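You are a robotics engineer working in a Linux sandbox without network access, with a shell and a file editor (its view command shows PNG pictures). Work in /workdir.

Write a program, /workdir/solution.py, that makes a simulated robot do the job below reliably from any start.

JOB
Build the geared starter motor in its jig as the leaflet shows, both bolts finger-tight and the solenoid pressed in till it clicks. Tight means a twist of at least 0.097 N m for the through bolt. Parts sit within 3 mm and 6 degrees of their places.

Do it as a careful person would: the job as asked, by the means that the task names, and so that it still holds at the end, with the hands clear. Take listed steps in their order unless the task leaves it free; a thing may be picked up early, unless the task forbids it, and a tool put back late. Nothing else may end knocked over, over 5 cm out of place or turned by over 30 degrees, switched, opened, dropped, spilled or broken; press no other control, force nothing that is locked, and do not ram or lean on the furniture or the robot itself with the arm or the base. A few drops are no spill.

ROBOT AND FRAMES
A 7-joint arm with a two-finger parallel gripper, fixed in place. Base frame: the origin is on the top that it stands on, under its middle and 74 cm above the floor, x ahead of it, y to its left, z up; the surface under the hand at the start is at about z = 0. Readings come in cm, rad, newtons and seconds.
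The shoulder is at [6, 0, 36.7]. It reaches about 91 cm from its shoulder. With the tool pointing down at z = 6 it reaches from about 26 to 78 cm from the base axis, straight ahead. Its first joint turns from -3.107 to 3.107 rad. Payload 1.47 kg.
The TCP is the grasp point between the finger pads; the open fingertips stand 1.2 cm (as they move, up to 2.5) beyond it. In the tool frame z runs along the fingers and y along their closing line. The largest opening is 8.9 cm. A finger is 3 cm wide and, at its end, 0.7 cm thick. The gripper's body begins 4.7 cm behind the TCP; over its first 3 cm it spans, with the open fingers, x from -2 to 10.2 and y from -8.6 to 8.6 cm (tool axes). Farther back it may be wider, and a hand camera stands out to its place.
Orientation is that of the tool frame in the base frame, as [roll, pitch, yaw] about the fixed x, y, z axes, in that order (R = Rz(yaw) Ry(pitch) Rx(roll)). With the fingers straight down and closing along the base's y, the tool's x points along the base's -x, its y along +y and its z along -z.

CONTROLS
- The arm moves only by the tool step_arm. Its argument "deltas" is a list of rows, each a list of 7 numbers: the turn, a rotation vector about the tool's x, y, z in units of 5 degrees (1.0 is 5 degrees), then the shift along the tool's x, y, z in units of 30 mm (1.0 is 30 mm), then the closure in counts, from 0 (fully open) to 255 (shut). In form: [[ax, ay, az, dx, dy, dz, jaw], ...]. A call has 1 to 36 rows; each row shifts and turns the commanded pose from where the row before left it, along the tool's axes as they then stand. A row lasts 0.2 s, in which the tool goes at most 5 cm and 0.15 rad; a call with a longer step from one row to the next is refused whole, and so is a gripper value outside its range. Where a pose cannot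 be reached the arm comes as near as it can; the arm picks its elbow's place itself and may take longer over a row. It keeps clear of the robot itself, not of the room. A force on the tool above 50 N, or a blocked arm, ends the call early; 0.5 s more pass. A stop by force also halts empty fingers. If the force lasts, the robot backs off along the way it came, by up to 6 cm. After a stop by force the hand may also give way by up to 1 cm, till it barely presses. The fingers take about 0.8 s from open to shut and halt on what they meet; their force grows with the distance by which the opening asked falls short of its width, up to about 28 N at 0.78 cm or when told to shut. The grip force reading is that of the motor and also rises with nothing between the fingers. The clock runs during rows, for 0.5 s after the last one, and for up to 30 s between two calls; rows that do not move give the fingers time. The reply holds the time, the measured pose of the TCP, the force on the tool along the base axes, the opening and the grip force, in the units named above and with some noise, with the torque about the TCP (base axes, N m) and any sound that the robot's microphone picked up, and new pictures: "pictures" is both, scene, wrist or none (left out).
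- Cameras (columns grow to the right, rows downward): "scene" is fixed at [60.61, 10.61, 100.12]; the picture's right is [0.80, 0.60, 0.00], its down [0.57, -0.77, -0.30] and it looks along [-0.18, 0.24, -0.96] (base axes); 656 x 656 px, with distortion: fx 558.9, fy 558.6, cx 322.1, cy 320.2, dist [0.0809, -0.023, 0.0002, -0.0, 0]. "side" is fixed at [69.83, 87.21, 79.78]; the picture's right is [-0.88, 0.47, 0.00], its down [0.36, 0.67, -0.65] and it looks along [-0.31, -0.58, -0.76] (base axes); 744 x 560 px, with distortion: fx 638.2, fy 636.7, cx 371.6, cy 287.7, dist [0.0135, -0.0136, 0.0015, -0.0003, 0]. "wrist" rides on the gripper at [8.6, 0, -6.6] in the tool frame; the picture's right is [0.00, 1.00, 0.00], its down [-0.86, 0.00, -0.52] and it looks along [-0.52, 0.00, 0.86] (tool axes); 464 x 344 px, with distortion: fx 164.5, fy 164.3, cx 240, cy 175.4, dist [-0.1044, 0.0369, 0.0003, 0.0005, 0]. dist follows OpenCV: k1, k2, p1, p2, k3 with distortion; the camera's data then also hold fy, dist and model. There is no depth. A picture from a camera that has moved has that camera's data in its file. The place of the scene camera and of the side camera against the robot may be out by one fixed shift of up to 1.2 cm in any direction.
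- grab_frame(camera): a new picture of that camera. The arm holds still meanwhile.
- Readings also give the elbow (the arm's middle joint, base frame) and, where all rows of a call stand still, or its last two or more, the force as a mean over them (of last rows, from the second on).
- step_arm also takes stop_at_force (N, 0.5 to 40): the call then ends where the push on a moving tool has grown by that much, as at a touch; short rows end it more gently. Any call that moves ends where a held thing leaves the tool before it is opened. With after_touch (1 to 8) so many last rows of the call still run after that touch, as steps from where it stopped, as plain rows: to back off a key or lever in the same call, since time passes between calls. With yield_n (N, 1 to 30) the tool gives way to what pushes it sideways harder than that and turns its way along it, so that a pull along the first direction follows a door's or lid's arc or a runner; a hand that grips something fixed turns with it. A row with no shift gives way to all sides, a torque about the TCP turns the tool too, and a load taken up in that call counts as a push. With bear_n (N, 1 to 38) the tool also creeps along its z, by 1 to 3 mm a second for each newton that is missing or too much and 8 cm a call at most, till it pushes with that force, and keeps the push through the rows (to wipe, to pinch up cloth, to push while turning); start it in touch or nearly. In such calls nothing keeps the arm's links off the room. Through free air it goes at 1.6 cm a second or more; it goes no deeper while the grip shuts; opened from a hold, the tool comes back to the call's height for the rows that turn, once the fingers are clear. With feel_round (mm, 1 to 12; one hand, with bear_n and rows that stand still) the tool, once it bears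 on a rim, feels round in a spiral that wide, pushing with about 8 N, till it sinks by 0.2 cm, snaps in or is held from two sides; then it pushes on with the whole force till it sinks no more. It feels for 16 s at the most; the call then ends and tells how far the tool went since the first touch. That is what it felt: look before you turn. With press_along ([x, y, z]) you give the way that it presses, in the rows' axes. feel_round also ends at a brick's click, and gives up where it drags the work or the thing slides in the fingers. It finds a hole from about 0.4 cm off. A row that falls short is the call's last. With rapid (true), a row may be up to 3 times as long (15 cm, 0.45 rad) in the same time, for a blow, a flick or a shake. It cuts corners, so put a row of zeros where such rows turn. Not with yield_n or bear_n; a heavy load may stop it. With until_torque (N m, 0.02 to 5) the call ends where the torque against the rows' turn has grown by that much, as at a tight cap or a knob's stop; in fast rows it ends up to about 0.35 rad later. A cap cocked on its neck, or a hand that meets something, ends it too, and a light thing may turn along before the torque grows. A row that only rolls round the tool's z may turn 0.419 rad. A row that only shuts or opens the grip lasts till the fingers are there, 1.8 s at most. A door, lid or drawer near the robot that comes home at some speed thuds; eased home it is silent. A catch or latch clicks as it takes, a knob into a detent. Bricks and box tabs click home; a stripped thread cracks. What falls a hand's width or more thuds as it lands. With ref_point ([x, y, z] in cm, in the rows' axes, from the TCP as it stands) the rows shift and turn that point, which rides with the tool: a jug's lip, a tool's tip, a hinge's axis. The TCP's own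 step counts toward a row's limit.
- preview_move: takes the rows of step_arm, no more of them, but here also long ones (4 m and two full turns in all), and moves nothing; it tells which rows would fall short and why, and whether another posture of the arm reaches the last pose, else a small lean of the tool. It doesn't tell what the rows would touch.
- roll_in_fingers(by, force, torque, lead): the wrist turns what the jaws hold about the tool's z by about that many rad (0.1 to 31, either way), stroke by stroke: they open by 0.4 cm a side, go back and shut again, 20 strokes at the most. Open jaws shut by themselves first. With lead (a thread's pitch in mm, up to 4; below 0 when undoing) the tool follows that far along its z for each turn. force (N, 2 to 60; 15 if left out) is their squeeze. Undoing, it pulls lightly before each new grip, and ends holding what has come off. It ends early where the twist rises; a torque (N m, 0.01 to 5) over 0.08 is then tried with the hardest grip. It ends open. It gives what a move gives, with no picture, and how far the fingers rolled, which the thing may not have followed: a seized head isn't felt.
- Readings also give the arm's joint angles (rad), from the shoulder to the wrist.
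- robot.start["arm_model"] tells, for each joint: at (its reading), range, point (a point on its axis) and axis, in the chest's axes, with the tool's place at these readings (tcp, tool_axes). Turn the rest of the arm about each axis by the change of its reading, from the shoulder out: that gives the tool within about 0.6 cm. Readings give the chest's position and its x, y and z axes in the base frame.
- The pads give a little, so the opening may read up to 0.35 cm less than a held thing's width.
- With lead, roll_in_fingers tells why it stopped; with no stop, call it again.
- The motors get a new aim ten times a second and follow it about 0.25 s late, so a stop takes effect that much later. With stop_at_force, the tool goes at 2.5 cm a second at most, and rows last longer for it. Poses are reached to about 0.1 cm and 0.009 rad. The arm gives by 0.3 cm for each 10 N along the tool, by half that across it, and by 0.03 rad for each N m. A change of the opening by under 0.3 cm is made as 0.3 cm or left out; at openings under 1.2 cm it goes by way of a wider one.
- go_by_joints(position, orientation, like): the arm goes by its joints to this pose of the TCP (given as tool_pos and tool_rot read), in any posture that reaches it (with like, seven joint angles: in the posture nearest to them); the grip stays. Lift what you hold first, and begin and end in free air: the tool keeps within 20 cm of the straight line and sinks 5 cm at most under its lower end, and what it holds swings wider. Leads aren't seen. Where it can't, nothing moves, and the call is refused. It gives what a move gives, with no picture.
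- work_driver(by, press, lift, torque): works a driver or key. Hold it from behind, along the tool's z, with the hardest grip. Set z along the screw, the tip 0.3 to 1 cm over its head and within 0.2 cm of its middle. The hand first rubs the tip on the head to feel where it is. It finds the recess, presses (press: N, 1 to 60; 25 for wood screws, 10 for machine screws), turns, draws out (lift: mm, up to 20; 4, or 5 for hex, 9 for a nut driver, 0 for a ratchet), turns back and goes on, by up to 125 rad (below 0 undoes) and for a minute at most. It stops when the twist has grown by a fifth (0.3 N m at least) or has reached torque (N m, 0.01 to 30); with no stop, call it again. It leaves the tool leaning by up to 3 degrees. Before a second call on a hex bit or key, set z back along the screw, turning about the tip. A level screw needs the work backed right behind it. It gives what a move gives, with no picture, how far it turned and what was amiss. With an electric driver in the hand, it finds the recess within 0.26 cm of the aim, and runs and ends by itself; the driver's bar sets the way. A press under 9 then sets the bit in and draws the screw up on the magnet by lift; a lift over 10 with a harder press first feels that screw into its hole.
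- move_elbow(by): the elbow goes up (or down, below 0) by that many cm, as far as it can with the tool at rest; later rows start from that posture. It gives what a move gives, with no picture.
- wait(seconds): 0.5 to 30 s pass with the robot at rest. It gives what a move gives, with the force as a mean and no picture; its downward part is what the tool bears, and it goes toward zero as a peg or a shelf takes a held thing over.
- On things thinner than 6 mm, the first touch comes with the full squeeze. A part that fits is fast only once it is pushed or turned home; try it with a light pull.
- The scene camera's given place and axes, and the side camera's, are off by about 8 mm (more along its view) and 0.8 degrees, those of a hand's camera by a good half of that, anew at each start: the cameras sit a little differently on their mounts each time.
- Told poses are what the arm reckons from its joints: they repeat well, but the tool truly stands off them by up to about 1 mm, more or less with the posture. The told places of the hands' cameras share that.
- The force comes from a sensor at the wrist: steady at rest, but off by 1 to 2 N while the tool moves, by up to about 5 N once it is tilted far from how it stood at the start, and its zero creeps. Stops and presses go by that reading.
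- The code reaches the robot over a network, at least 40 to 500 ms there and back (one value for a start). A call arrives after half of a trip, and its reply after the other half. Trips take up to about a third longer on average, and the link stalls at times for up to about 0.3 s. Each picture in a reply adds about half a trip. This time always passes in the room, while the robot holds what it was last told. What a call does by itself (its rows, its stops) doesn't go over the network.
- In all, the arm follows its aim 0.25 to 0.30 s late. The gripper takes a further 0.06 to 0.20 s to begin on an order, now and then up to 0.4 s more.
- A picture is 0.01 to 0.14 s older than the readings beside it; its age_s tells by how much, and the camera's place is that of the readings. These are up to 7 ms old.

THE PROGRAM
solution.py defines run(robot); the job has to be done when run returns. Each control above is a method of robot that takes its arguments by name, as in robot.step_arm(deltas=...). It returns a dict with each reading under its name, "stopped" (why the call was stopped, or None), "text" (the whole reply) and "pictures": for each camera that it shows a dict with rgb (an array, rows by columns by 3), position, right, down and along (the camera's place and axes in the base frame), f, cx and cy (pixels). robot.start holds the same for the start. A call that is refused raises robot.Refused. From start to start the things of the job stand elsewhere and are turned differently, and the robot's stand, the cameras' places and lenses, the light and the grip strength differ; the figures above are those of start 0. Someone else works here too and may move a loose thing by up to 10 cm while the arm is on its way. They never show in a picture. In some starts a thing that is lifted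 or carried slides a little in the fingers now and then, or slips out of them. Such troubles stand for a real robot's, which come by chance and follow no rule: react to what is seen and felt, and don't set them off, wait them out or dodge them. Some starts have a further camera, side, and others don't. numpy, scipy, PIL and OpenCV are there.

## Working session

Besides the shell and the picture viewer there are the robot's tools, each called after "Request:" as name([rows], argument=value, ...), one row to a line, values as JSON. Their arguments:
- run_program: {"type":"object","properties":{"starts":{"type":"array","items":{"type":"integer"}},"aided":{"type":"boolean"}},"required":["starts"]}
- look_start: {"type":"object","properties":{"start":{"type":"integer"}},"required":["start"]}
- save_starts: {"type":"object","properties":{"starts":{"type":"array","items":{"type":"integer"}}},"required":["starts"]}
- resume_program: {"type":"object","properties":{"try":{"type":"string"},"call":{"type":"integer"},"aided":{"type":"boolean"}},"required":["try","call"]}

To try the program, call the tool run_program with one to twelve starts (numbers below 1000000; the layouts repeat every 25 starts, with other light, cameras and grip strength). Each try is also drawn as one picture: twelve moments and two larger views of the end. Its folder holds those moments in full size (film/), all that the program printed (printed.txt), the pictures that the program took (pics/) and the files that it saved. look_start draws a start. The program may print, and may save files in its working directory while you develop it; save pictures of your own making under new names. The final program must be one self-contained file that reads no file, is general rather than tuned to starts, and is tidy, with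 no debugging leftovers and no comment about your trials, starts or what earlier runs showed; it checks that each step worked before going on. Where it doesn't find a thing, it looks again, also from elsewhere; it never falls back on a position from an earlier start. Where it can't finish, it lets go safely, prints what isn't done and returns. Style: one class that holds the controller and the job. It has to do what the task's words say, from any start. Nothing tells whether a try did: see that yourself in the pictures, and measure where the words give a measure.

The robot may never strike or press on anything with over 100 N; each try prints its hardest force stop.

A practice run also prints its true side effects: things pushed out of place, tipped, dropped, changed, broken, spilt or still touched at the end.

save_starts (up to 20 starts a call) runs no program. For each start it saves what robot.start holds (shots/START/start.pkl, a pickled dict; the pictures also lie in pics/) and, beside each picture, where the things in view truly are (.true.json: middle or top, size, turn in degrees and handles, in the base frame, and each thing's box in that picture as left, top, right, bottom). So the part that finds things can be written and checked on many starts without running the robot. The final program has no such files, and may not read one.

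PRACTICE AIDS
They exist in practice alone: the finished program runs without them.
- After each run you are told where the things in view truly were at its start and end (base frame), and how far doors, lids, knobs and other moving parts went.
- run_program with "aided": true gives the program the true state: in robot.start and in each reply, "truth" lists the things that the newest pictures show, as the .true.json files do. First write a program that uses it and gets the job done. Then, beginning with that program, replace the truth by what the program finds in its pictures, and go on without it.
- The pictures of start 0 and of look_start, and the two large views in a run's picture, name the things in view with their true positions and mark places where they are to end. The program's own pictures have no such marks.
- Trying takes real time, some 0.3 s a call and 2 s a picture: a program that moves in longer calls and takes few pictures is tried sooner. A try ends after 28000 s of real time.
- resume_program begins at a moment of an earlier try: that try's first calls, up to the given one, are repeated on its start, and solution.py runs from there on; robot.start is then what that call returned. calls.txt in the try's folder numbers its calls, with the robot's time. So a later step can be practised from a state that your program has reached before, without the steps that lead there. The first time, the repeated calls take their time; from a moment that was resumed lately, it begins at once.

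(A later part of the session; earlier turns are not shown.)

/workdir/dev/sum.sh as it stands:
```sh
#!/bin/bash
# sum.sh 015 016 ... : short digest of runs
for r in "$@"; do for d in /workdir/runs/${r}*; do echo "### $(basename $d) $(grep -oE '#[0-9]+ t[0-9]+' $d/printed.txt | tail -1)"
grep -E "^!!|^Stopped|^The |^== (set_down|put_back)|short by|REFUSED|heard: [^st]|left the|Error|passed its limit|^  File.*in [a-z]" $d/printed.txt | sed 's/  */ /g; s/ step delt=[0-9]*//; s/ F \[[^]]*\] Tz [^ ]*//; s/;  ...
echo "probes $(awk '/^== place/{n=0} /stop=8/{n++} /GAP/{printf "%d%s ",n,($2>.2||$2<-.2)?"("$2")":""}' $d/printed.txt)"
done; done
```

Request:
run_program(starts=[87,90,91,97,65,73,75,79,53,84], aided=true)

```text
start 87: the program ran to its end; ended at 1086 s after 367 calls; force stops 0; side effects: none; picture: runs/055_start87/film.png
truly, at the start (base frame, cm): drive shaft middle [15.9, -33.5, 3.5], turned 161.0 degrees; planet gear middle [38.6, -44.5, 0.5], turned 138.0 degrees; planet gear middle [20.7, -18.1, 0.5], turned 22.0 degrees; planet gear middle [19.2, -42.0, 0.5], turned 176.0 degrees; ring gear middle [26.9, -51.1, 1.2], turned -61.0 degrees; gear shield middle [40.8, -32.2, 0.7], turned 7.0 degrees; armature middle [19.7, -14.0, 7.6], turned 90.0 degrees; field casing middle [17.8, -52.9, 4.1], turned -96.0 degrees; brush plate middle [45.9, -46.3, 0.7], turned -174.0 degrees; end cover middle [33.2, -69.9, 1.6], turned -171.0 degrees; through bolt middle [29.2, -4.5, 6.3], turned 90.0 degrees; through bolt middle [22.8, -4.5, 6.3], turned 90.0 degrees; solenoid middle [35.3, -14.0, 7.9], turned 90.0 degrees
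truly, at the end (base frame, cm): drive shaft middle [25.0, -31.0, 4.5], turned -150.0 degrees; planet gear middle [25.7, -29.9, 7.5], turned 107.0 degrees; planet gear middle [23.6, -31.0, 7.5], turned -137.0 degrees; planet gear middle [25.6, -32.2, 7.5], turned -154.0 degrees; ring gear middle [25.0, -31.0, 7.2], turned 93.0 degrees; gear shield middle [25.0, -31.0, 8.8], turned -7.0 degrees; armature middle [25.0, -31.0, 11.9], turned 75.0 degrees; field casing middle [25.0, -31.0, 10.1], turned -81.0 degrees; brush plate middle [25.0, -31.0, 14.8], turned 180.0 degrees; end cover middle [25.0, -30.9, 16.1], turned -90.0 degrees; through bolt middle [25.0, -35.0, 11.3], turned -13.0 degrees; through bolt middle [25.0, -27.0, 11.3], turned 40.0 degrees; solenoid middle [30.6, -31.0, 8.5], turned 89.0 degrees; leaflet middle [-0.8, -39.3, 13.3], turned 97.0 degrees

start 90: the program ran to its end; ended at 1518 s after 461 calls; force stops 0; side effects: none; picture: runs/055_start90/film.png
truly, at the start (base frame, cm): drive shaft middle [34.0, 24.2, 3.5], turned -18.0 degrees; planet gear middle [54.8, 0.5, 0.5], turned 0.0 degrees; planet gear middle [49.9, -23.7, 0.5], turned -75.0 degrees; planet gear middle [80.9, -26.0, 0.5], turned 18.0 degrees; ring gear middle [64.4, -2.2, 1.2], turned -83.0 degrees; gear shield middle [52.4, 10.1, 0.7], turned 149.0 degrees; armature middle [27.4, 0.5, 7.6], turned 135.0 degrees; field casing middle [59.0, -19.2, 4.1], turned -79.0 degrees; brush plate middle [68.8, -29.5, 0.7], turned 39.0 degrees; end cover middle [71.0, -17.7, 1.6], turned -43.0 degrees; through bolt middle [27.4, 13.9, 6.3], turned 135.0 degrees; through bolt middle [22.8, 9.4, 6.3], turned 135.0 degrees; solenoid middle [38.4, 11.5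, 7.9], turned 135.0 degrees
truly, at the end (base frame, cm): armature middle [43.1, -7.7, 11.9], turned 120.0 degrees; field casing middle [43.1, -7.8, 10.1], turned -87.0 degrees; brush plate middle [43.1, -7.8, 14.8], turned 44.0 degrees; end cover middle [43.1, -7.8, 16.1], turned -45.0 degrees; through bolt middle [46.0, -10.6, 11.3], turned 28.0 degrees; through bolt middle [40.3, -5.0, 11.3], turned 55.0 degrees; solenoid middle [47.1, -3.8, 8.5], turned 136.0 degrees; leaflet middle [27.0, -31.3, 13.3], turned 150.0 degrees

start 91: the program ran to its end; ended at 945 s after 318 calls; force stops 0; side effects: none; picture: runs/055_start91/film.png
truly, at the start (base frame, cm): drive shaft middle [37.9, 15.8, 3.5], turned -153.0 degrees; planet gear middle [34.8, 37.4, 0.5], turned 23.0 degrees; planet gear middle [71.6, 8.8, 0.5], turned 113.0 degrees; planet gear middle [59.5, 44.8, 0.5], turned -8.0 degrees; ring gear middle [50.0, 43.2, 1.2], turned -132.0 degrees; gear shield middle [65.8, 45.9, 0.7], turned -94.0 degrees; armature middle [29.0, 19.7, 7.6], turned -180.0 degrees; field casing middle [60.3, 20.4, 4.1], turned 42.0 degrees; brush plate middle [57.2, 30.1, 0.7], turned 2.0 degrees; end cover middle [77.9, 34.1, 1.6], turned -52.0 degrees; through bolt middle [19.5, 29.2, 6.3], turned -180.0 degrees; through bolt middle [19.5, 22.8, 6.3], turned -180.0 degrees; solenoid middle [29.0, 35.3, 7.9], turned -180.0 degrees
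truly, at the end (base frame, cm): drive shaft middle [46.0, 25.0, 4.5], turned -59.0 degrees; planet gear middle [47.2, 25.7, 7.5], turned 69.0 degrees; planet gear middle [44.8, 25.7, 7.5], turned 97.0 degrees; planet gear middle [46.0, 23.7, 7.5], turned 53.0 degrees; ring gear middle [46.0, 25.0, 7.2], turned -146.0 degrees; gear shield middle [46.1, 25.1, 8.8], turned -43.0 degrees; armature middle [46.0, 25.0, 11.9], turned 165.0 degrees; field casing middle [46.0, 25.0, 10.1], turned 58.0 degrees; brush plate middle [46.0, 25.1, 14.9], turned -1.0 degrees; end cover middle [46.0, 25.0, 16.1], turned -1.0 degrees; through bolt middle [50.0, 25.0, 11.3], turned 87.0 degrees; through bolt middle [42.0, 25.0, 11.3], turned 113.0 degrees; solenoid middle [46.0, 30.6, 8.5], turned 179.0 degrees; leaflet middle [39.6, -2.0, 13.3], turned -175.0 degrees

start 97: the program ran to its end; ended at 1063 s after 345 calls; force stops 0; side effects: none; picture: runs/055_start97/film.png
truly, at the start (base frame, cm): drive shaft middle [40.2, 2.5, 3.5], turned 179.0 degrees; planet gear middle [71.5, -7.7, 0.5], turned -36.0 degrees; planet gear middle [61.4, -20.8, 0.5], turned 65.0 degrees; planet gear middle [51.6, -15.1, 0.5], turned 82.0 degrees; ring gear middle [61.4, 8.9, 1.2], turned -44.0 degrees; gear shield middle [78.0, -6.4, 0.7], turned -54.0 degrees; armature middle [30.9, 4.0, 7.6], turned 135.0 degrees; field casing middle [61.1, -34.7, 4.1], turned -136.0 degrees; brush plate middle [72.5, -16.7, 0.7], turned -173.0 degrees; end cover middle [71.7, -30.1, 1.6], turned 128.0 degrees; through bolt middle [30.9, 17.5, 6.3], turned 135.0 degrees; through bolt middle [26.4, 12.9, 6.3], turned 135.0 degrees; solenoid middle [41.9, 15.1, 7.9], turned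 135.0 degrees; leaflet middle [32.9, -22.0, 13.3], turned 139.0 degrees
truly, at the end (base frame, cm): armature middle [46.7, -4.2, 11.9], turned 135.0 degrees; field casing middle [46.8, -4.2, 10.1], turned -106.0 degrees; brush plate middle [46.8, -4.2, 14.9], turned 135.0 degrees; end cover middle [46.6, -4.2, 16.1], turned 134.0 degrees; through bolt middle [49.5, -7.1, 11.3], turned 98.0 degrees; through bolt middle [43.8, -1.4, 11.3], turned 65.0 degrees; solenoid middle [50.6, -0.3, 8.5], turned 132.0 degrees; leaflet middle [32.9, -22.0, 13.3], turned 139.0 degrees

start 65: the program ran to its end; ended at 1059 s after 345 calls; force stops 0; side effects: none; picture: runs/055_start65/film.png
truly, at the start (base frame, cm): drive shaft middle [34.0, 24.2, 3.5], turned -18.0 degrees; planet gear middle [54.8, 0.5, 0.5], turned 0.0 degrees; planet gear middle [49.9, -23.7, 0.5], turned -75.0 degrees; planet gear middle [80.9, -26.0, 0.5], turned 18.0 degrees; ring gear middle [64.4, -2.2, 1.2], turned -83.0 degrees; gear shield middle [52.4, 10.1, 0.7], turned 149.0 degrees; armature middle [27.4, 0.5, 7.6], turned 135.0 degrees; field casing middle [59.0, -19.2, 4.1], turned -79.0 degrees; brush plate middle [68.8, -29.5, 0.7], turned 39.0 degrees; end cover middle [71.0, -17.7, 1.6], turned -43.0 degrees; through bolt middle [27.4, 13.9, 6.3], turned 135.0 degrees; through bolt middle [22.8, 9.4, 6.3], turned 135.0 degrees; solenoid middle [38.4, 11.5, 7.9], turned 135.0 degrees; leaflet middle [27.0, -31.3, 13.3], turned 150.0 degrees
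truly, at the end (base frame, cm): drive shaft middle [43.2, -7.8, 4.5], turned 15.0 degrees; planet gear middle [44.5, -8.2, 7.5], turned 151.0 degrees; planet gear middle [42.2, -8.8, 7.5], turned -85.0 degrees; ring gear middle [43.2, -7.8, 7.2], turned -7.0 degrees; gear shield middle [43.1, -7.8, 8.8], turned 119.0 degrees; armature middle [43.1, -7.8, 11.9], turned 117.0 degrees; field casing middle [43.2, -7.8, 10.1], turned -79.0 degrees; brush plate middle [43.1, -7.8, 14.8], turned -45.0 degrees; end cover middle [43.1, -7.8, 16.1], turned -45.0 degrees; through bolt middle [46.0, -10.6, 11.3], turned 29.0 degrees; through bolt middle [40.3, -5.0, 11.3], turned 53.0 degrees; solenoid middle [47.1, -3.8, 8.5], turned 134.0 degrees; leaflet middle [27.0, -31.3, 13.3], turned 150.0 degrees

start 73: the program ran to its end; ended at 909 s after 298 calls; force stops 0; side effects: none; picture: runs/055_start73/film.png
truly, at the start (base frame, cm): drive shaft middle [42.3, -18.1, 3.5], turned 2.0 degrees; planet gear middle [15.6, -24.0, 0.5], turned -83.0 degrees; planet gear middle [42.5, -44.5, 0.5], turned -47.0 degrees; planet gear middle [16.1, -37.7, 0.5], turned 88.0 degrees; ring gear middle [39.7, -37.0, 1.2], turned -170.0 degrees; gear shield middle [45.3, -64.2, 0.7], turned -17.0 degrees; armature middle [19.7, -14.0, 7.6], turned 90.0 degrees; field casing middle [27.4, -44.0, 4.1], turned -173.0 degrees; brush plate middle [41.3, -51.7, 0.7], turned -154.0 degrees; end cover middle [32.3, -63.3, 1.6], turned -13.0 degrees; through bolt middle [29.2, -4.5, 6.3], turned 90.0 degrees; through bolt middle [22.8, -4.5, 6.3], turned 90.0 degrees; solenoid middle [35.3, -14.0, 7.9], turned 90.0 degrees; leaflet middle [-3.1, -40.5, 13.3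], turned 98.0 degrees
truly, at the end (base frame, cm): drive shaft middle [25.0, -31.0, 4.5], turned -30.0 degrees; planet gear middle [25.7, -32.2, 7.5], turned 52.0 degrees; planet gear middle [23.6, -31.1, 7.5], turned 12.0 degrees; planet gear middle [25.7, -29.9, 7.5], turned -18.0 degrees; ring gear middle [25.0, -31.0, 7.2], turned 130.0 degrees; gear shield middle [25.0, -31.0, 8.8], turned -33.0 degrees; armature middle [25.0, -31.0, 11.9], turned 90.0 degrees; field casing middle [25.0, -31.1, 10.1], turned -174.0 degrees; brush plate middle [25.1, -31.0, 14.8], turned 180.0 degrees; end cover middle [25.0, -31.0, 16.1], turned 90.0 degrees; through bolt middle [25.0, -35.0, 11.3], turned -15.0 degrees; through bolt middle [25.0, -27.0, 11.3], turned 23.0 degrees; solenoid middle [30.6, -31.0, 8.5], turned 90.0 degrees; leaflet middle [-3.1, -40.5, 13.3], turned 98.0 degrees

start 75: the program ran to its end; ended at 901 s after 300 calls; force stops 0; side effects: none; picture: runs/055_start75/film.png
truly, at the start (base frame, cm): drive shaft middle [42.1, 65.5, 3.5], turned 52.0 degrees; planet gear middle [16.6, 31.4, 0.5], turned 155.0 degrees; planet gear middle [39.8, 17.5, 0.5], turned 145.0 degrees; planet gear middle [48.2, 8.9, 0.5], turned -81.0 degrees; ring gear middle [33.0, 19.2, 1.2], turned -32.0 degrees; gear shield middle [19.0, 12.4, 0.7], turned 176.0 degrees; armature middle [19.7, 51.0, 7.6], turned 90.0 degrees; field casing middle [20.1, 1.1, 4.1], turned 4.0 degrees; brush plate middle [42.2, 38.5, 0.7], turned -93.0 degrees; end cover middle [31.8, 8.4, 1.6], turned -151.0 degrees; through bolt middle [29.2, 60.5, 6.3], turned 90.0 degrees; through bolt middle [22.8, 60.5, 6.3], turned 90.0 degrees; solenoid middle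 [35.3, 51.0, 7.9], turned 90.0 degrees; leaflet middle [3.1, 44.1, 13.3], turned 89.0 degrees
truly, at the end (base frame, cm): drive shaft middle [25.0, 34.0, 4.5], turned 90.0 degrees; planet gear middle [25.7, 32.8, 7.5], turned -88.0 degrees; planet gear middle [23.7, 34.1, 7.5], turned 159.0 degrees; planet gear middle [25.7, 35.2, 7.5], turned -36.0 degrees; ring gear middle [25.1, 34.1, 7.2], turned 28.0 degrees; gear shield middle [25.1, 34.1, 8.8], turned -94.0 degrees; armature middle [25.0, 34.1, 11.9], turned 60.0 degrees; field casing middle [25.1, 34.1, 10.1], turned 68.0 degrees; brush plate middle [25.1, 34.1, 14.9], turned -90.0 degrees; end cover middle [25.0, 34.0, 16.1], turned -91.0 degrees; through bolt middle [25.0, 30.0, 11.3], turned 136.0 degrees; through bolt middle [25.0, 38.0, 11.3], turned 56.0 degrees; solenoid middle [30.6, 34.0, 8.5], turned 91.0 degrees; leaflet middle [3.1, 44.1, 13.3], turned 89.0 degrees

start 79: the program ran to its end; ended at 997 s after 294 calls; force stops 0; side effects: none; picture: runs/055_start79/film.png
truly, at the start (base frame, cm): drive shaft middle [55.1, 1.4, 3.5], turned 134.0 degrees; planet gear middle [35.6, -6.2, 0.5], turned 166.0 degrees; planet gear middle [33.3, -21.9, 0.5], turned 122.0 degrees; planet gear middle [76.5, -12.1, 0.5], turned -51.0 degrees; ring gear middle [60.1, -11.4, 1.2], turned 71.0 degrees; gear shield middle [67.8, -16.6, 0.7], turned 84.0 degrees; armature middle [27.4, -6.6, 7.6], turned 135.0 degrees; field casing middle [50.5, -31.1, 4.1], turned 85.0 degrees; brush plate middle [67.4, -33.3, 0.7], turned -86.0 degrees; end cover middle [58.5, -45.4, 1.6], turned 56.0 degrees; through bolt middle [27.4, 6.9, 6.3], turned 135.0 degrees; through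 bolt middle [22.8, 2.3, 6.3], turned 135.0 degrees; solenoid middle [38.4, 4.4, 7.9], turned 135.0 degrees; leaflet middle [27.2, -37.3, 13.3], turned 129.0 degrees
truly, at the end (base frame, cm): drive shaft middle [43.2, -14.9, 4.5], turned -105.0 degrees; planet gear middle [42.8, -13.6, 7.5], turned 137.0 degrees; planet gear middle [42.2, -15.8, 7.5], turned -148.0 degrees; planet gear middle [44.5, -15.2, 7.5], turned -67.0 degrees; ring gear middle [43.2, -14.9, 7.2], turned 70.0 degrees; gear shield middle [43.2, -14.8, 8.8], turned 84.0 degrees; armature middle [43.2, -14.8, 11.9], turned 133.0 degrees; field casing middle [43.3, -14.9, 10.1], turned 100.0 degrees; brush plate middle [43.2, -14.9, 14.8], turned -136.0 degrees; end cover middle [43.1, -14.8, 16.1], turned 134.0 degrees; through bolt middle [46.0, -17.7, 11.3], turned 25.0 degrees; through bolt middle [40.3, -12.0, 11.3], turned 52.0 degrees; solenoid middle [47.1, -10.9, 8.5], turned 135.0 degrees; leaflet middle [27.2, -37.3, 13.3], turned 129.0 degrees

start 53: the program ran to its end; ended at 1010 s after 329 calls; force stops 0; side effects: none; picture: runs/055_start53/film.png
truly, at the start (base frame, cm): drive shaft middle [27.8, -25.8, 3.5], turned 162.0 degrees; planet gear middle [38.4, -62.6, 0.5], turned 106.0 degrees; planet gear middle [34.5, -30.0, 0.5], turned 118.0 degrees; planet gear middle [16.3, -25.5, 0.5], turned -30.0 degrees; ring gear middle [35.1, -40.4, 1.2], turned -29.0 degrees; gear shield middle [30.8, -68.4, 0.7], turned -100.0 degrees; armature middle [14.7, -19.0, 7.6], turned 90.0 degrees; field casing middle [11.2, -54.3, 4.1], turned -76.0 degrees; brush plate middle [34.5, -53.4, 0.7], turned -154.0 degrees; end cover middle [17.0, -70.1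, 1.6], turned 162.0 degrees; through bolt middle [24.2, -9.5, 6.3], turned 90.0 degrees; through bolt middle [17.8, -9.5, 6.3], turned 90.0 degrees; solenoid middle [30.3, -19.0, 7.9], turned 90.0 degrees
truly, at the end (base frame, cm): drive shaft middle [20.0, -36.0, 4.5], turned -150.0 degrees; planet gear middle [20.7, -34.9, 7.5], turned 30.0 degrees; planet gear middle [18.7, -36.1, 7.5], turned -107.0 degrees; planet gear middle [20.7, -37.2, 7.5], turned -136.0 degrees; ring gear middle [20.0, -36.0, 7.2], turned -89.0 degrees; gear shield middle [20.1, -36.0, 8.8], turned -98.0 degrees; armature middle [20.0, -36.0, 11.9], turned 91.0 degrees; field casing middle [20.1, -36.1, 10.1], turned -61.0 degrees; brush plate middle [20.1, -36.0, 14.8], turned 180.0 degrees; end cover middle [20.0, -35.9, 16.1], turned -90.0 degrees; through bolt middle [20.0, -40.0, 11.3], turned 104.0 degrees; through bolt middle [20.0, -32.0, 11.3], turned 89.0 degrees; solenoid middle [25.6, -36.0, 8.5], turned 90.0 degrees; leaflet middle [-8.2, -44.9, 13.3], turned 99.0 degrees

start 84: the program ran to its end; ended at 1232 s after 345 calls; force stops 0; side effects: none; picture: runs/055_start84/film.png
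truly, at the start (base frame, cm): drive shaft middle [44.1, 39.3, 3.5], turned -168.0 degrees; planet gear middle [21.4, 43.3, 0.5], turned 147.0 degrees; planet gear middle [16.5, 23.1, 0.5], turned -12.0 degrees; planet gear middle [35.2, -4.7, 0.5], turned -34.0 degrees; ring gear middle [40.8, 17.7, 1.2], turned 153.0 degrees; gear shield middle [42.3, 7.3, 0.7], turned 75.0 degrees; armature middle [19.7, 51.0, 7.6], turned 90.0 degrees; field casing middle [23.5, 19.5, 4.1], turned -97.0 degrees; brush plate middle [33.1, 6.4, 0.7], turned 77.0 degrees; end cover middle [20.5, 5.9, 1.6], turned -76.0 degrees; through bolt middle [29.2, 60.5, 6.3], turned 90.0 degrees; through bolt middle [22.8, 60.5, 6.3], turned 90.0 degrees; solenoid middle [35.3, 51.0, 7.9], turned 90.0 degrees
truly, at the end (base frame, cm): drive shaft middle [25.0, 34.0, 4.5], turned -30.0 degrees; planet gear middle [25.7, 32.8, 7.5], turned 12.0 degrees; planet gear middle [23.6, 34.0, 7.5], turned -88.0 degrees; planet gear middle [25.7, 35.2, 7.5], turned 39.0 degrees; ring gear middle [25.0, 34.0, 7.2], turned -162.0 degrees; gear shield middle [25.0, 34.1, 8.8], turned 129.0 degrees; armature middle [25.1, 34.0, 11.9], turned 73.0 degrees; field casing middle [25.0, 34.1, 10.1], turned -81.0 degrees; brush plate middle [25.1, 34.1, 14.9], turned 180.0 degrees; end cover middle [25.0, 34.0, 16.1], turned -91.0 degrees; through bolt middle [25.0, 30.0, 11.3], turned 137.0 degrees; through bolt middle [25.0, 38.0, 11.3], turned 114.0 degrees; solenoid middle [30.6, 34.0, 8.5], turned 90.0 degrees; leaflet middle [2.4, 44.8, 13.3], turned 87.0 degrees
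```

```bash
cd /workdir && ./mk.sh && python3 -m py_compile solution.py && wc solution.py && awk 'length>108' solution.py | wc -l && grep -n "truth\|open(\|imwrite\|pickle" solution.py | head; cat mk.sh
```

```text
  2166  13088 107292 solution.py
0
#!/bin/bash
cd /workdir; cat src/1_vision.py src/2_job.py > solution.py
if [ "$1" = dev ]; then cat dev/harness.py >> solution.py; [ -n "$2" ] && cat "$2" >> solution.py; fi
python3 -c "import ast;ast.parse(open('/workdir/solution.py').read())"
```

```bash
cd /workdir && dev/sum.sh 055 2>&1 | cut -c1-200 | head -120
```

```text
### 055_start53 #329 t1010
 #187 t396.0 p [17.67, -9.41, 19.24] w 0.0 22.7 e 62 stopped in row 6: LEFT
pick 187 : the through bolt 1 did not come up
INSPECT 195 at [26.5 2.3 6.2] tilt 2 err [0. 0. 0.] 2
 #230 t502.8 p [24.47, -9.41, 18.07] w 0.0 22.1 e 63 stopped in row 6: LEFT
pick 230 : the through bolt 2 did not come up
INSPECT 238 at [26.6 -4.1 6.2] tilt 0 err [0. 0. -0.] 0
The starter motor is built.
probes 2 1 1 1 1 1 1 2 1 1 6(0.59) 6(0.57) 1 
### 055_start65 #345 t1058
pick 42 : the planet gear 1 is not between the fingers
INSPECT 50 False [-2. -14. 0.] (array([-7.3, -17.1, 0.5]), 0)
INSPECT 61 at [-7.1 -17.2 0.5] tilt 0 err [-0.1 0.1 0.] 0
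SLID armature call 152 [0.06 0.11 0.23] tilt 1 0
 #185 t418.3 stop=8 p [43.03, -7.63, 20.17] w 1.28 2.2 e 66 stopped in row 1: LEFT
SLID brush plate call 186 [0.09 0.51 2.14] tilt 20 0
see_held 186 : the brush plate has slipped
lower 186 : the brush plate has slipped
INSPECT 194 at [-0. 0.4 15.8] tilt 20 err [-0. 0.1 0.] 20
The starter motor is built.
probes 1 1 1 1 1 1 2 2 1 1 6(0.56) 6(0.58) 1 
### 055_start73 #298 t909
The starter motor is built.
probes 1 1 1 1 1 1 1 2 1 1 6(0.58) 6(0.62) 1 
### 055_start75 #300 t901
The starter motor is built.
probes 1 1 1 1 1 1 1 2 1 1 6(0.65) 6(0.56) 3 
### 055_start79 #294 t997
SLID armature call 123 [0.05 0.02 -0.04] tilt 2 0
The starter motor is built.
probes 1 1 1 1 1 1 1 2 1 1 6(0.55) 6(0.62) 1 
### 055_start84 #345 t1231
pick 32 : the drive shaft is not between the fingers
INSPECT 39 False [5. -19. 3.] (array([17. , -16.2, 1.7]), 75)
INSPECT 50 at [17. -16.2 1.7] tilt 76 err [-0. -0. 0.] 75
GRASP 50 lean -18 w 0.75 in False 0
== set_down drive shaft 58
INSPECT 73 at [6.6 -16.5 1.7] tilt 75 err [0. -0. -0.] 75
GRASP 73 lean -30 w 4.3 in True 45
SLID armature call 179 [0.06 -0.09 -0.1] tilt 3 0
The starter motor is built.
probes 1(1.46) 1 1 1 1 1 1 2 1 1 6(0.62) 6(0.62) 1 
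### 055_start87 #367 t1085
pick 57 : the planet gear 2 is not between the fingers
INSPECT 64 False [-13. -14. 1.] (array([-7.4, -16.8, 0.5]), 0)
INSPECT 75 at [-7.3 -16.8 0.5] tilt 0 err [-0. 0. 0.] 0
GRASP 90 lean -11 w 1.6 in False -11
== set_down planet gear 3 99
INSPECT 113 at [38.2 -14.1 0.5] tilt 0 err [0. -0.1 0.] 0
 #138 t315.9 p [26.84, -41.39, 12.94] w 0.0 13.4 e 62 heard: thud stopped in row 12: LEFT
INSPECT 151 at [-6.7 9.7 1.6] tilt 10 err [0. 0. 0.] 170
The starter motor is built.
probes 1 1 1 1 1 1 1 2 1 1(-0.22) 6(0.63) 6(0.62) 1 
### 055_start90 #461 t1517
SLID planet gear 1 call 49 [-0.18 -0.03 0.35] tilt 0 0
SLID planet gear 1 call 52 [-0.43 -0.06 0.25] tilt 0 0
SLID planet gear 1 call 65 [-0.54 0. 0.43] tilt 2 0
SLID planet gear 1 call 88 [-0.64 -0.06 0.42] tilt 1 0
SLID planet gear 1 call 101 [-0.62 -0.04 0.41] tilt 2 0
SLID planet gear 1 call 114 [-0.58 -0.06 0.39] tilt 2 1
place 117 : the planet gear 1 does not sit in its place
INSPECT 125 at [-1.4 -0.2 7.4] tilt 0 err [0. -0.1 -0.] 0
pick 132 : the fingers met something beside the planet gear 1
INSPECT 139 at [-1.2 -0.3 7.4] tilt 0 err [-0. -0. -0.1] 0
 #250 t615.8 p [59.03, -19.28, 11.04] w 4.88 1.8 e 58 stopped in row 5: LEFT
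pick 250 : the field casing did not come up
INSPECT 258 at [-26.1 -2.2 3.1] tilt 90 err [0. -0.1 0.] 90
GRASP 258 lean -17 w 6.2 in False 73
== set_down field casing 267
INSPECT 284 at [-20.2 -6. 4.1] tilt 0 err [0. -0.1 -0.] 0
INSPECT 325 at [-25.8 -18.9 1.6] tilt 0 err [0. -0. -0.] 0
The starter motor is built.
probes 1 30(0.54) 4 1 3 1 1 1 2 1 1 6(0.61) 6(0.54) 3 
### 055_start91 #318 t945
 #152 t313.9 p [57.2, 30.22, 5.98] w 3.09 1.7 e 53 stopped in row 5: LEFT
pick 152 : the brush plate did not come up
INSPECT 161 at [-11.4 -5.4 0.7] tilt 0 err [-0.1 0. -0.] 0
SLID end cover call 190 [0.1 0.09 0.06] tilt 11 0
The starter motor is built.
probes 1 1 1 1 1 1 1 2 1 1 6(0.61) 6(0.56) 2 
### 055_start97 #345 t1062
pick 168 : the end cover is not between the fingers
INSPECT 177 False [-36. 0. 2.] (array([-31.3, 4. , 1.6]), 0)
INSPECT 190 at [-31.3 4. 1.6] tilt 0 err [-0. 0.1 -0.] 0
 #239 t535.4 p [30.9, 17.55, 18.9] w 0.0 21.6 e 66 stopped in row 6: LEFT
pick 239 : the through bolt 2 did not come up
INSPECT 247 at [26.4 -4.2 6.2] tilt 2 err [-0. -0. 0.] 1
The starter motor is built.
probes 2 1 1 1 1 1 1 2 1 1 6(0.6) 6(0.65) 3 
```

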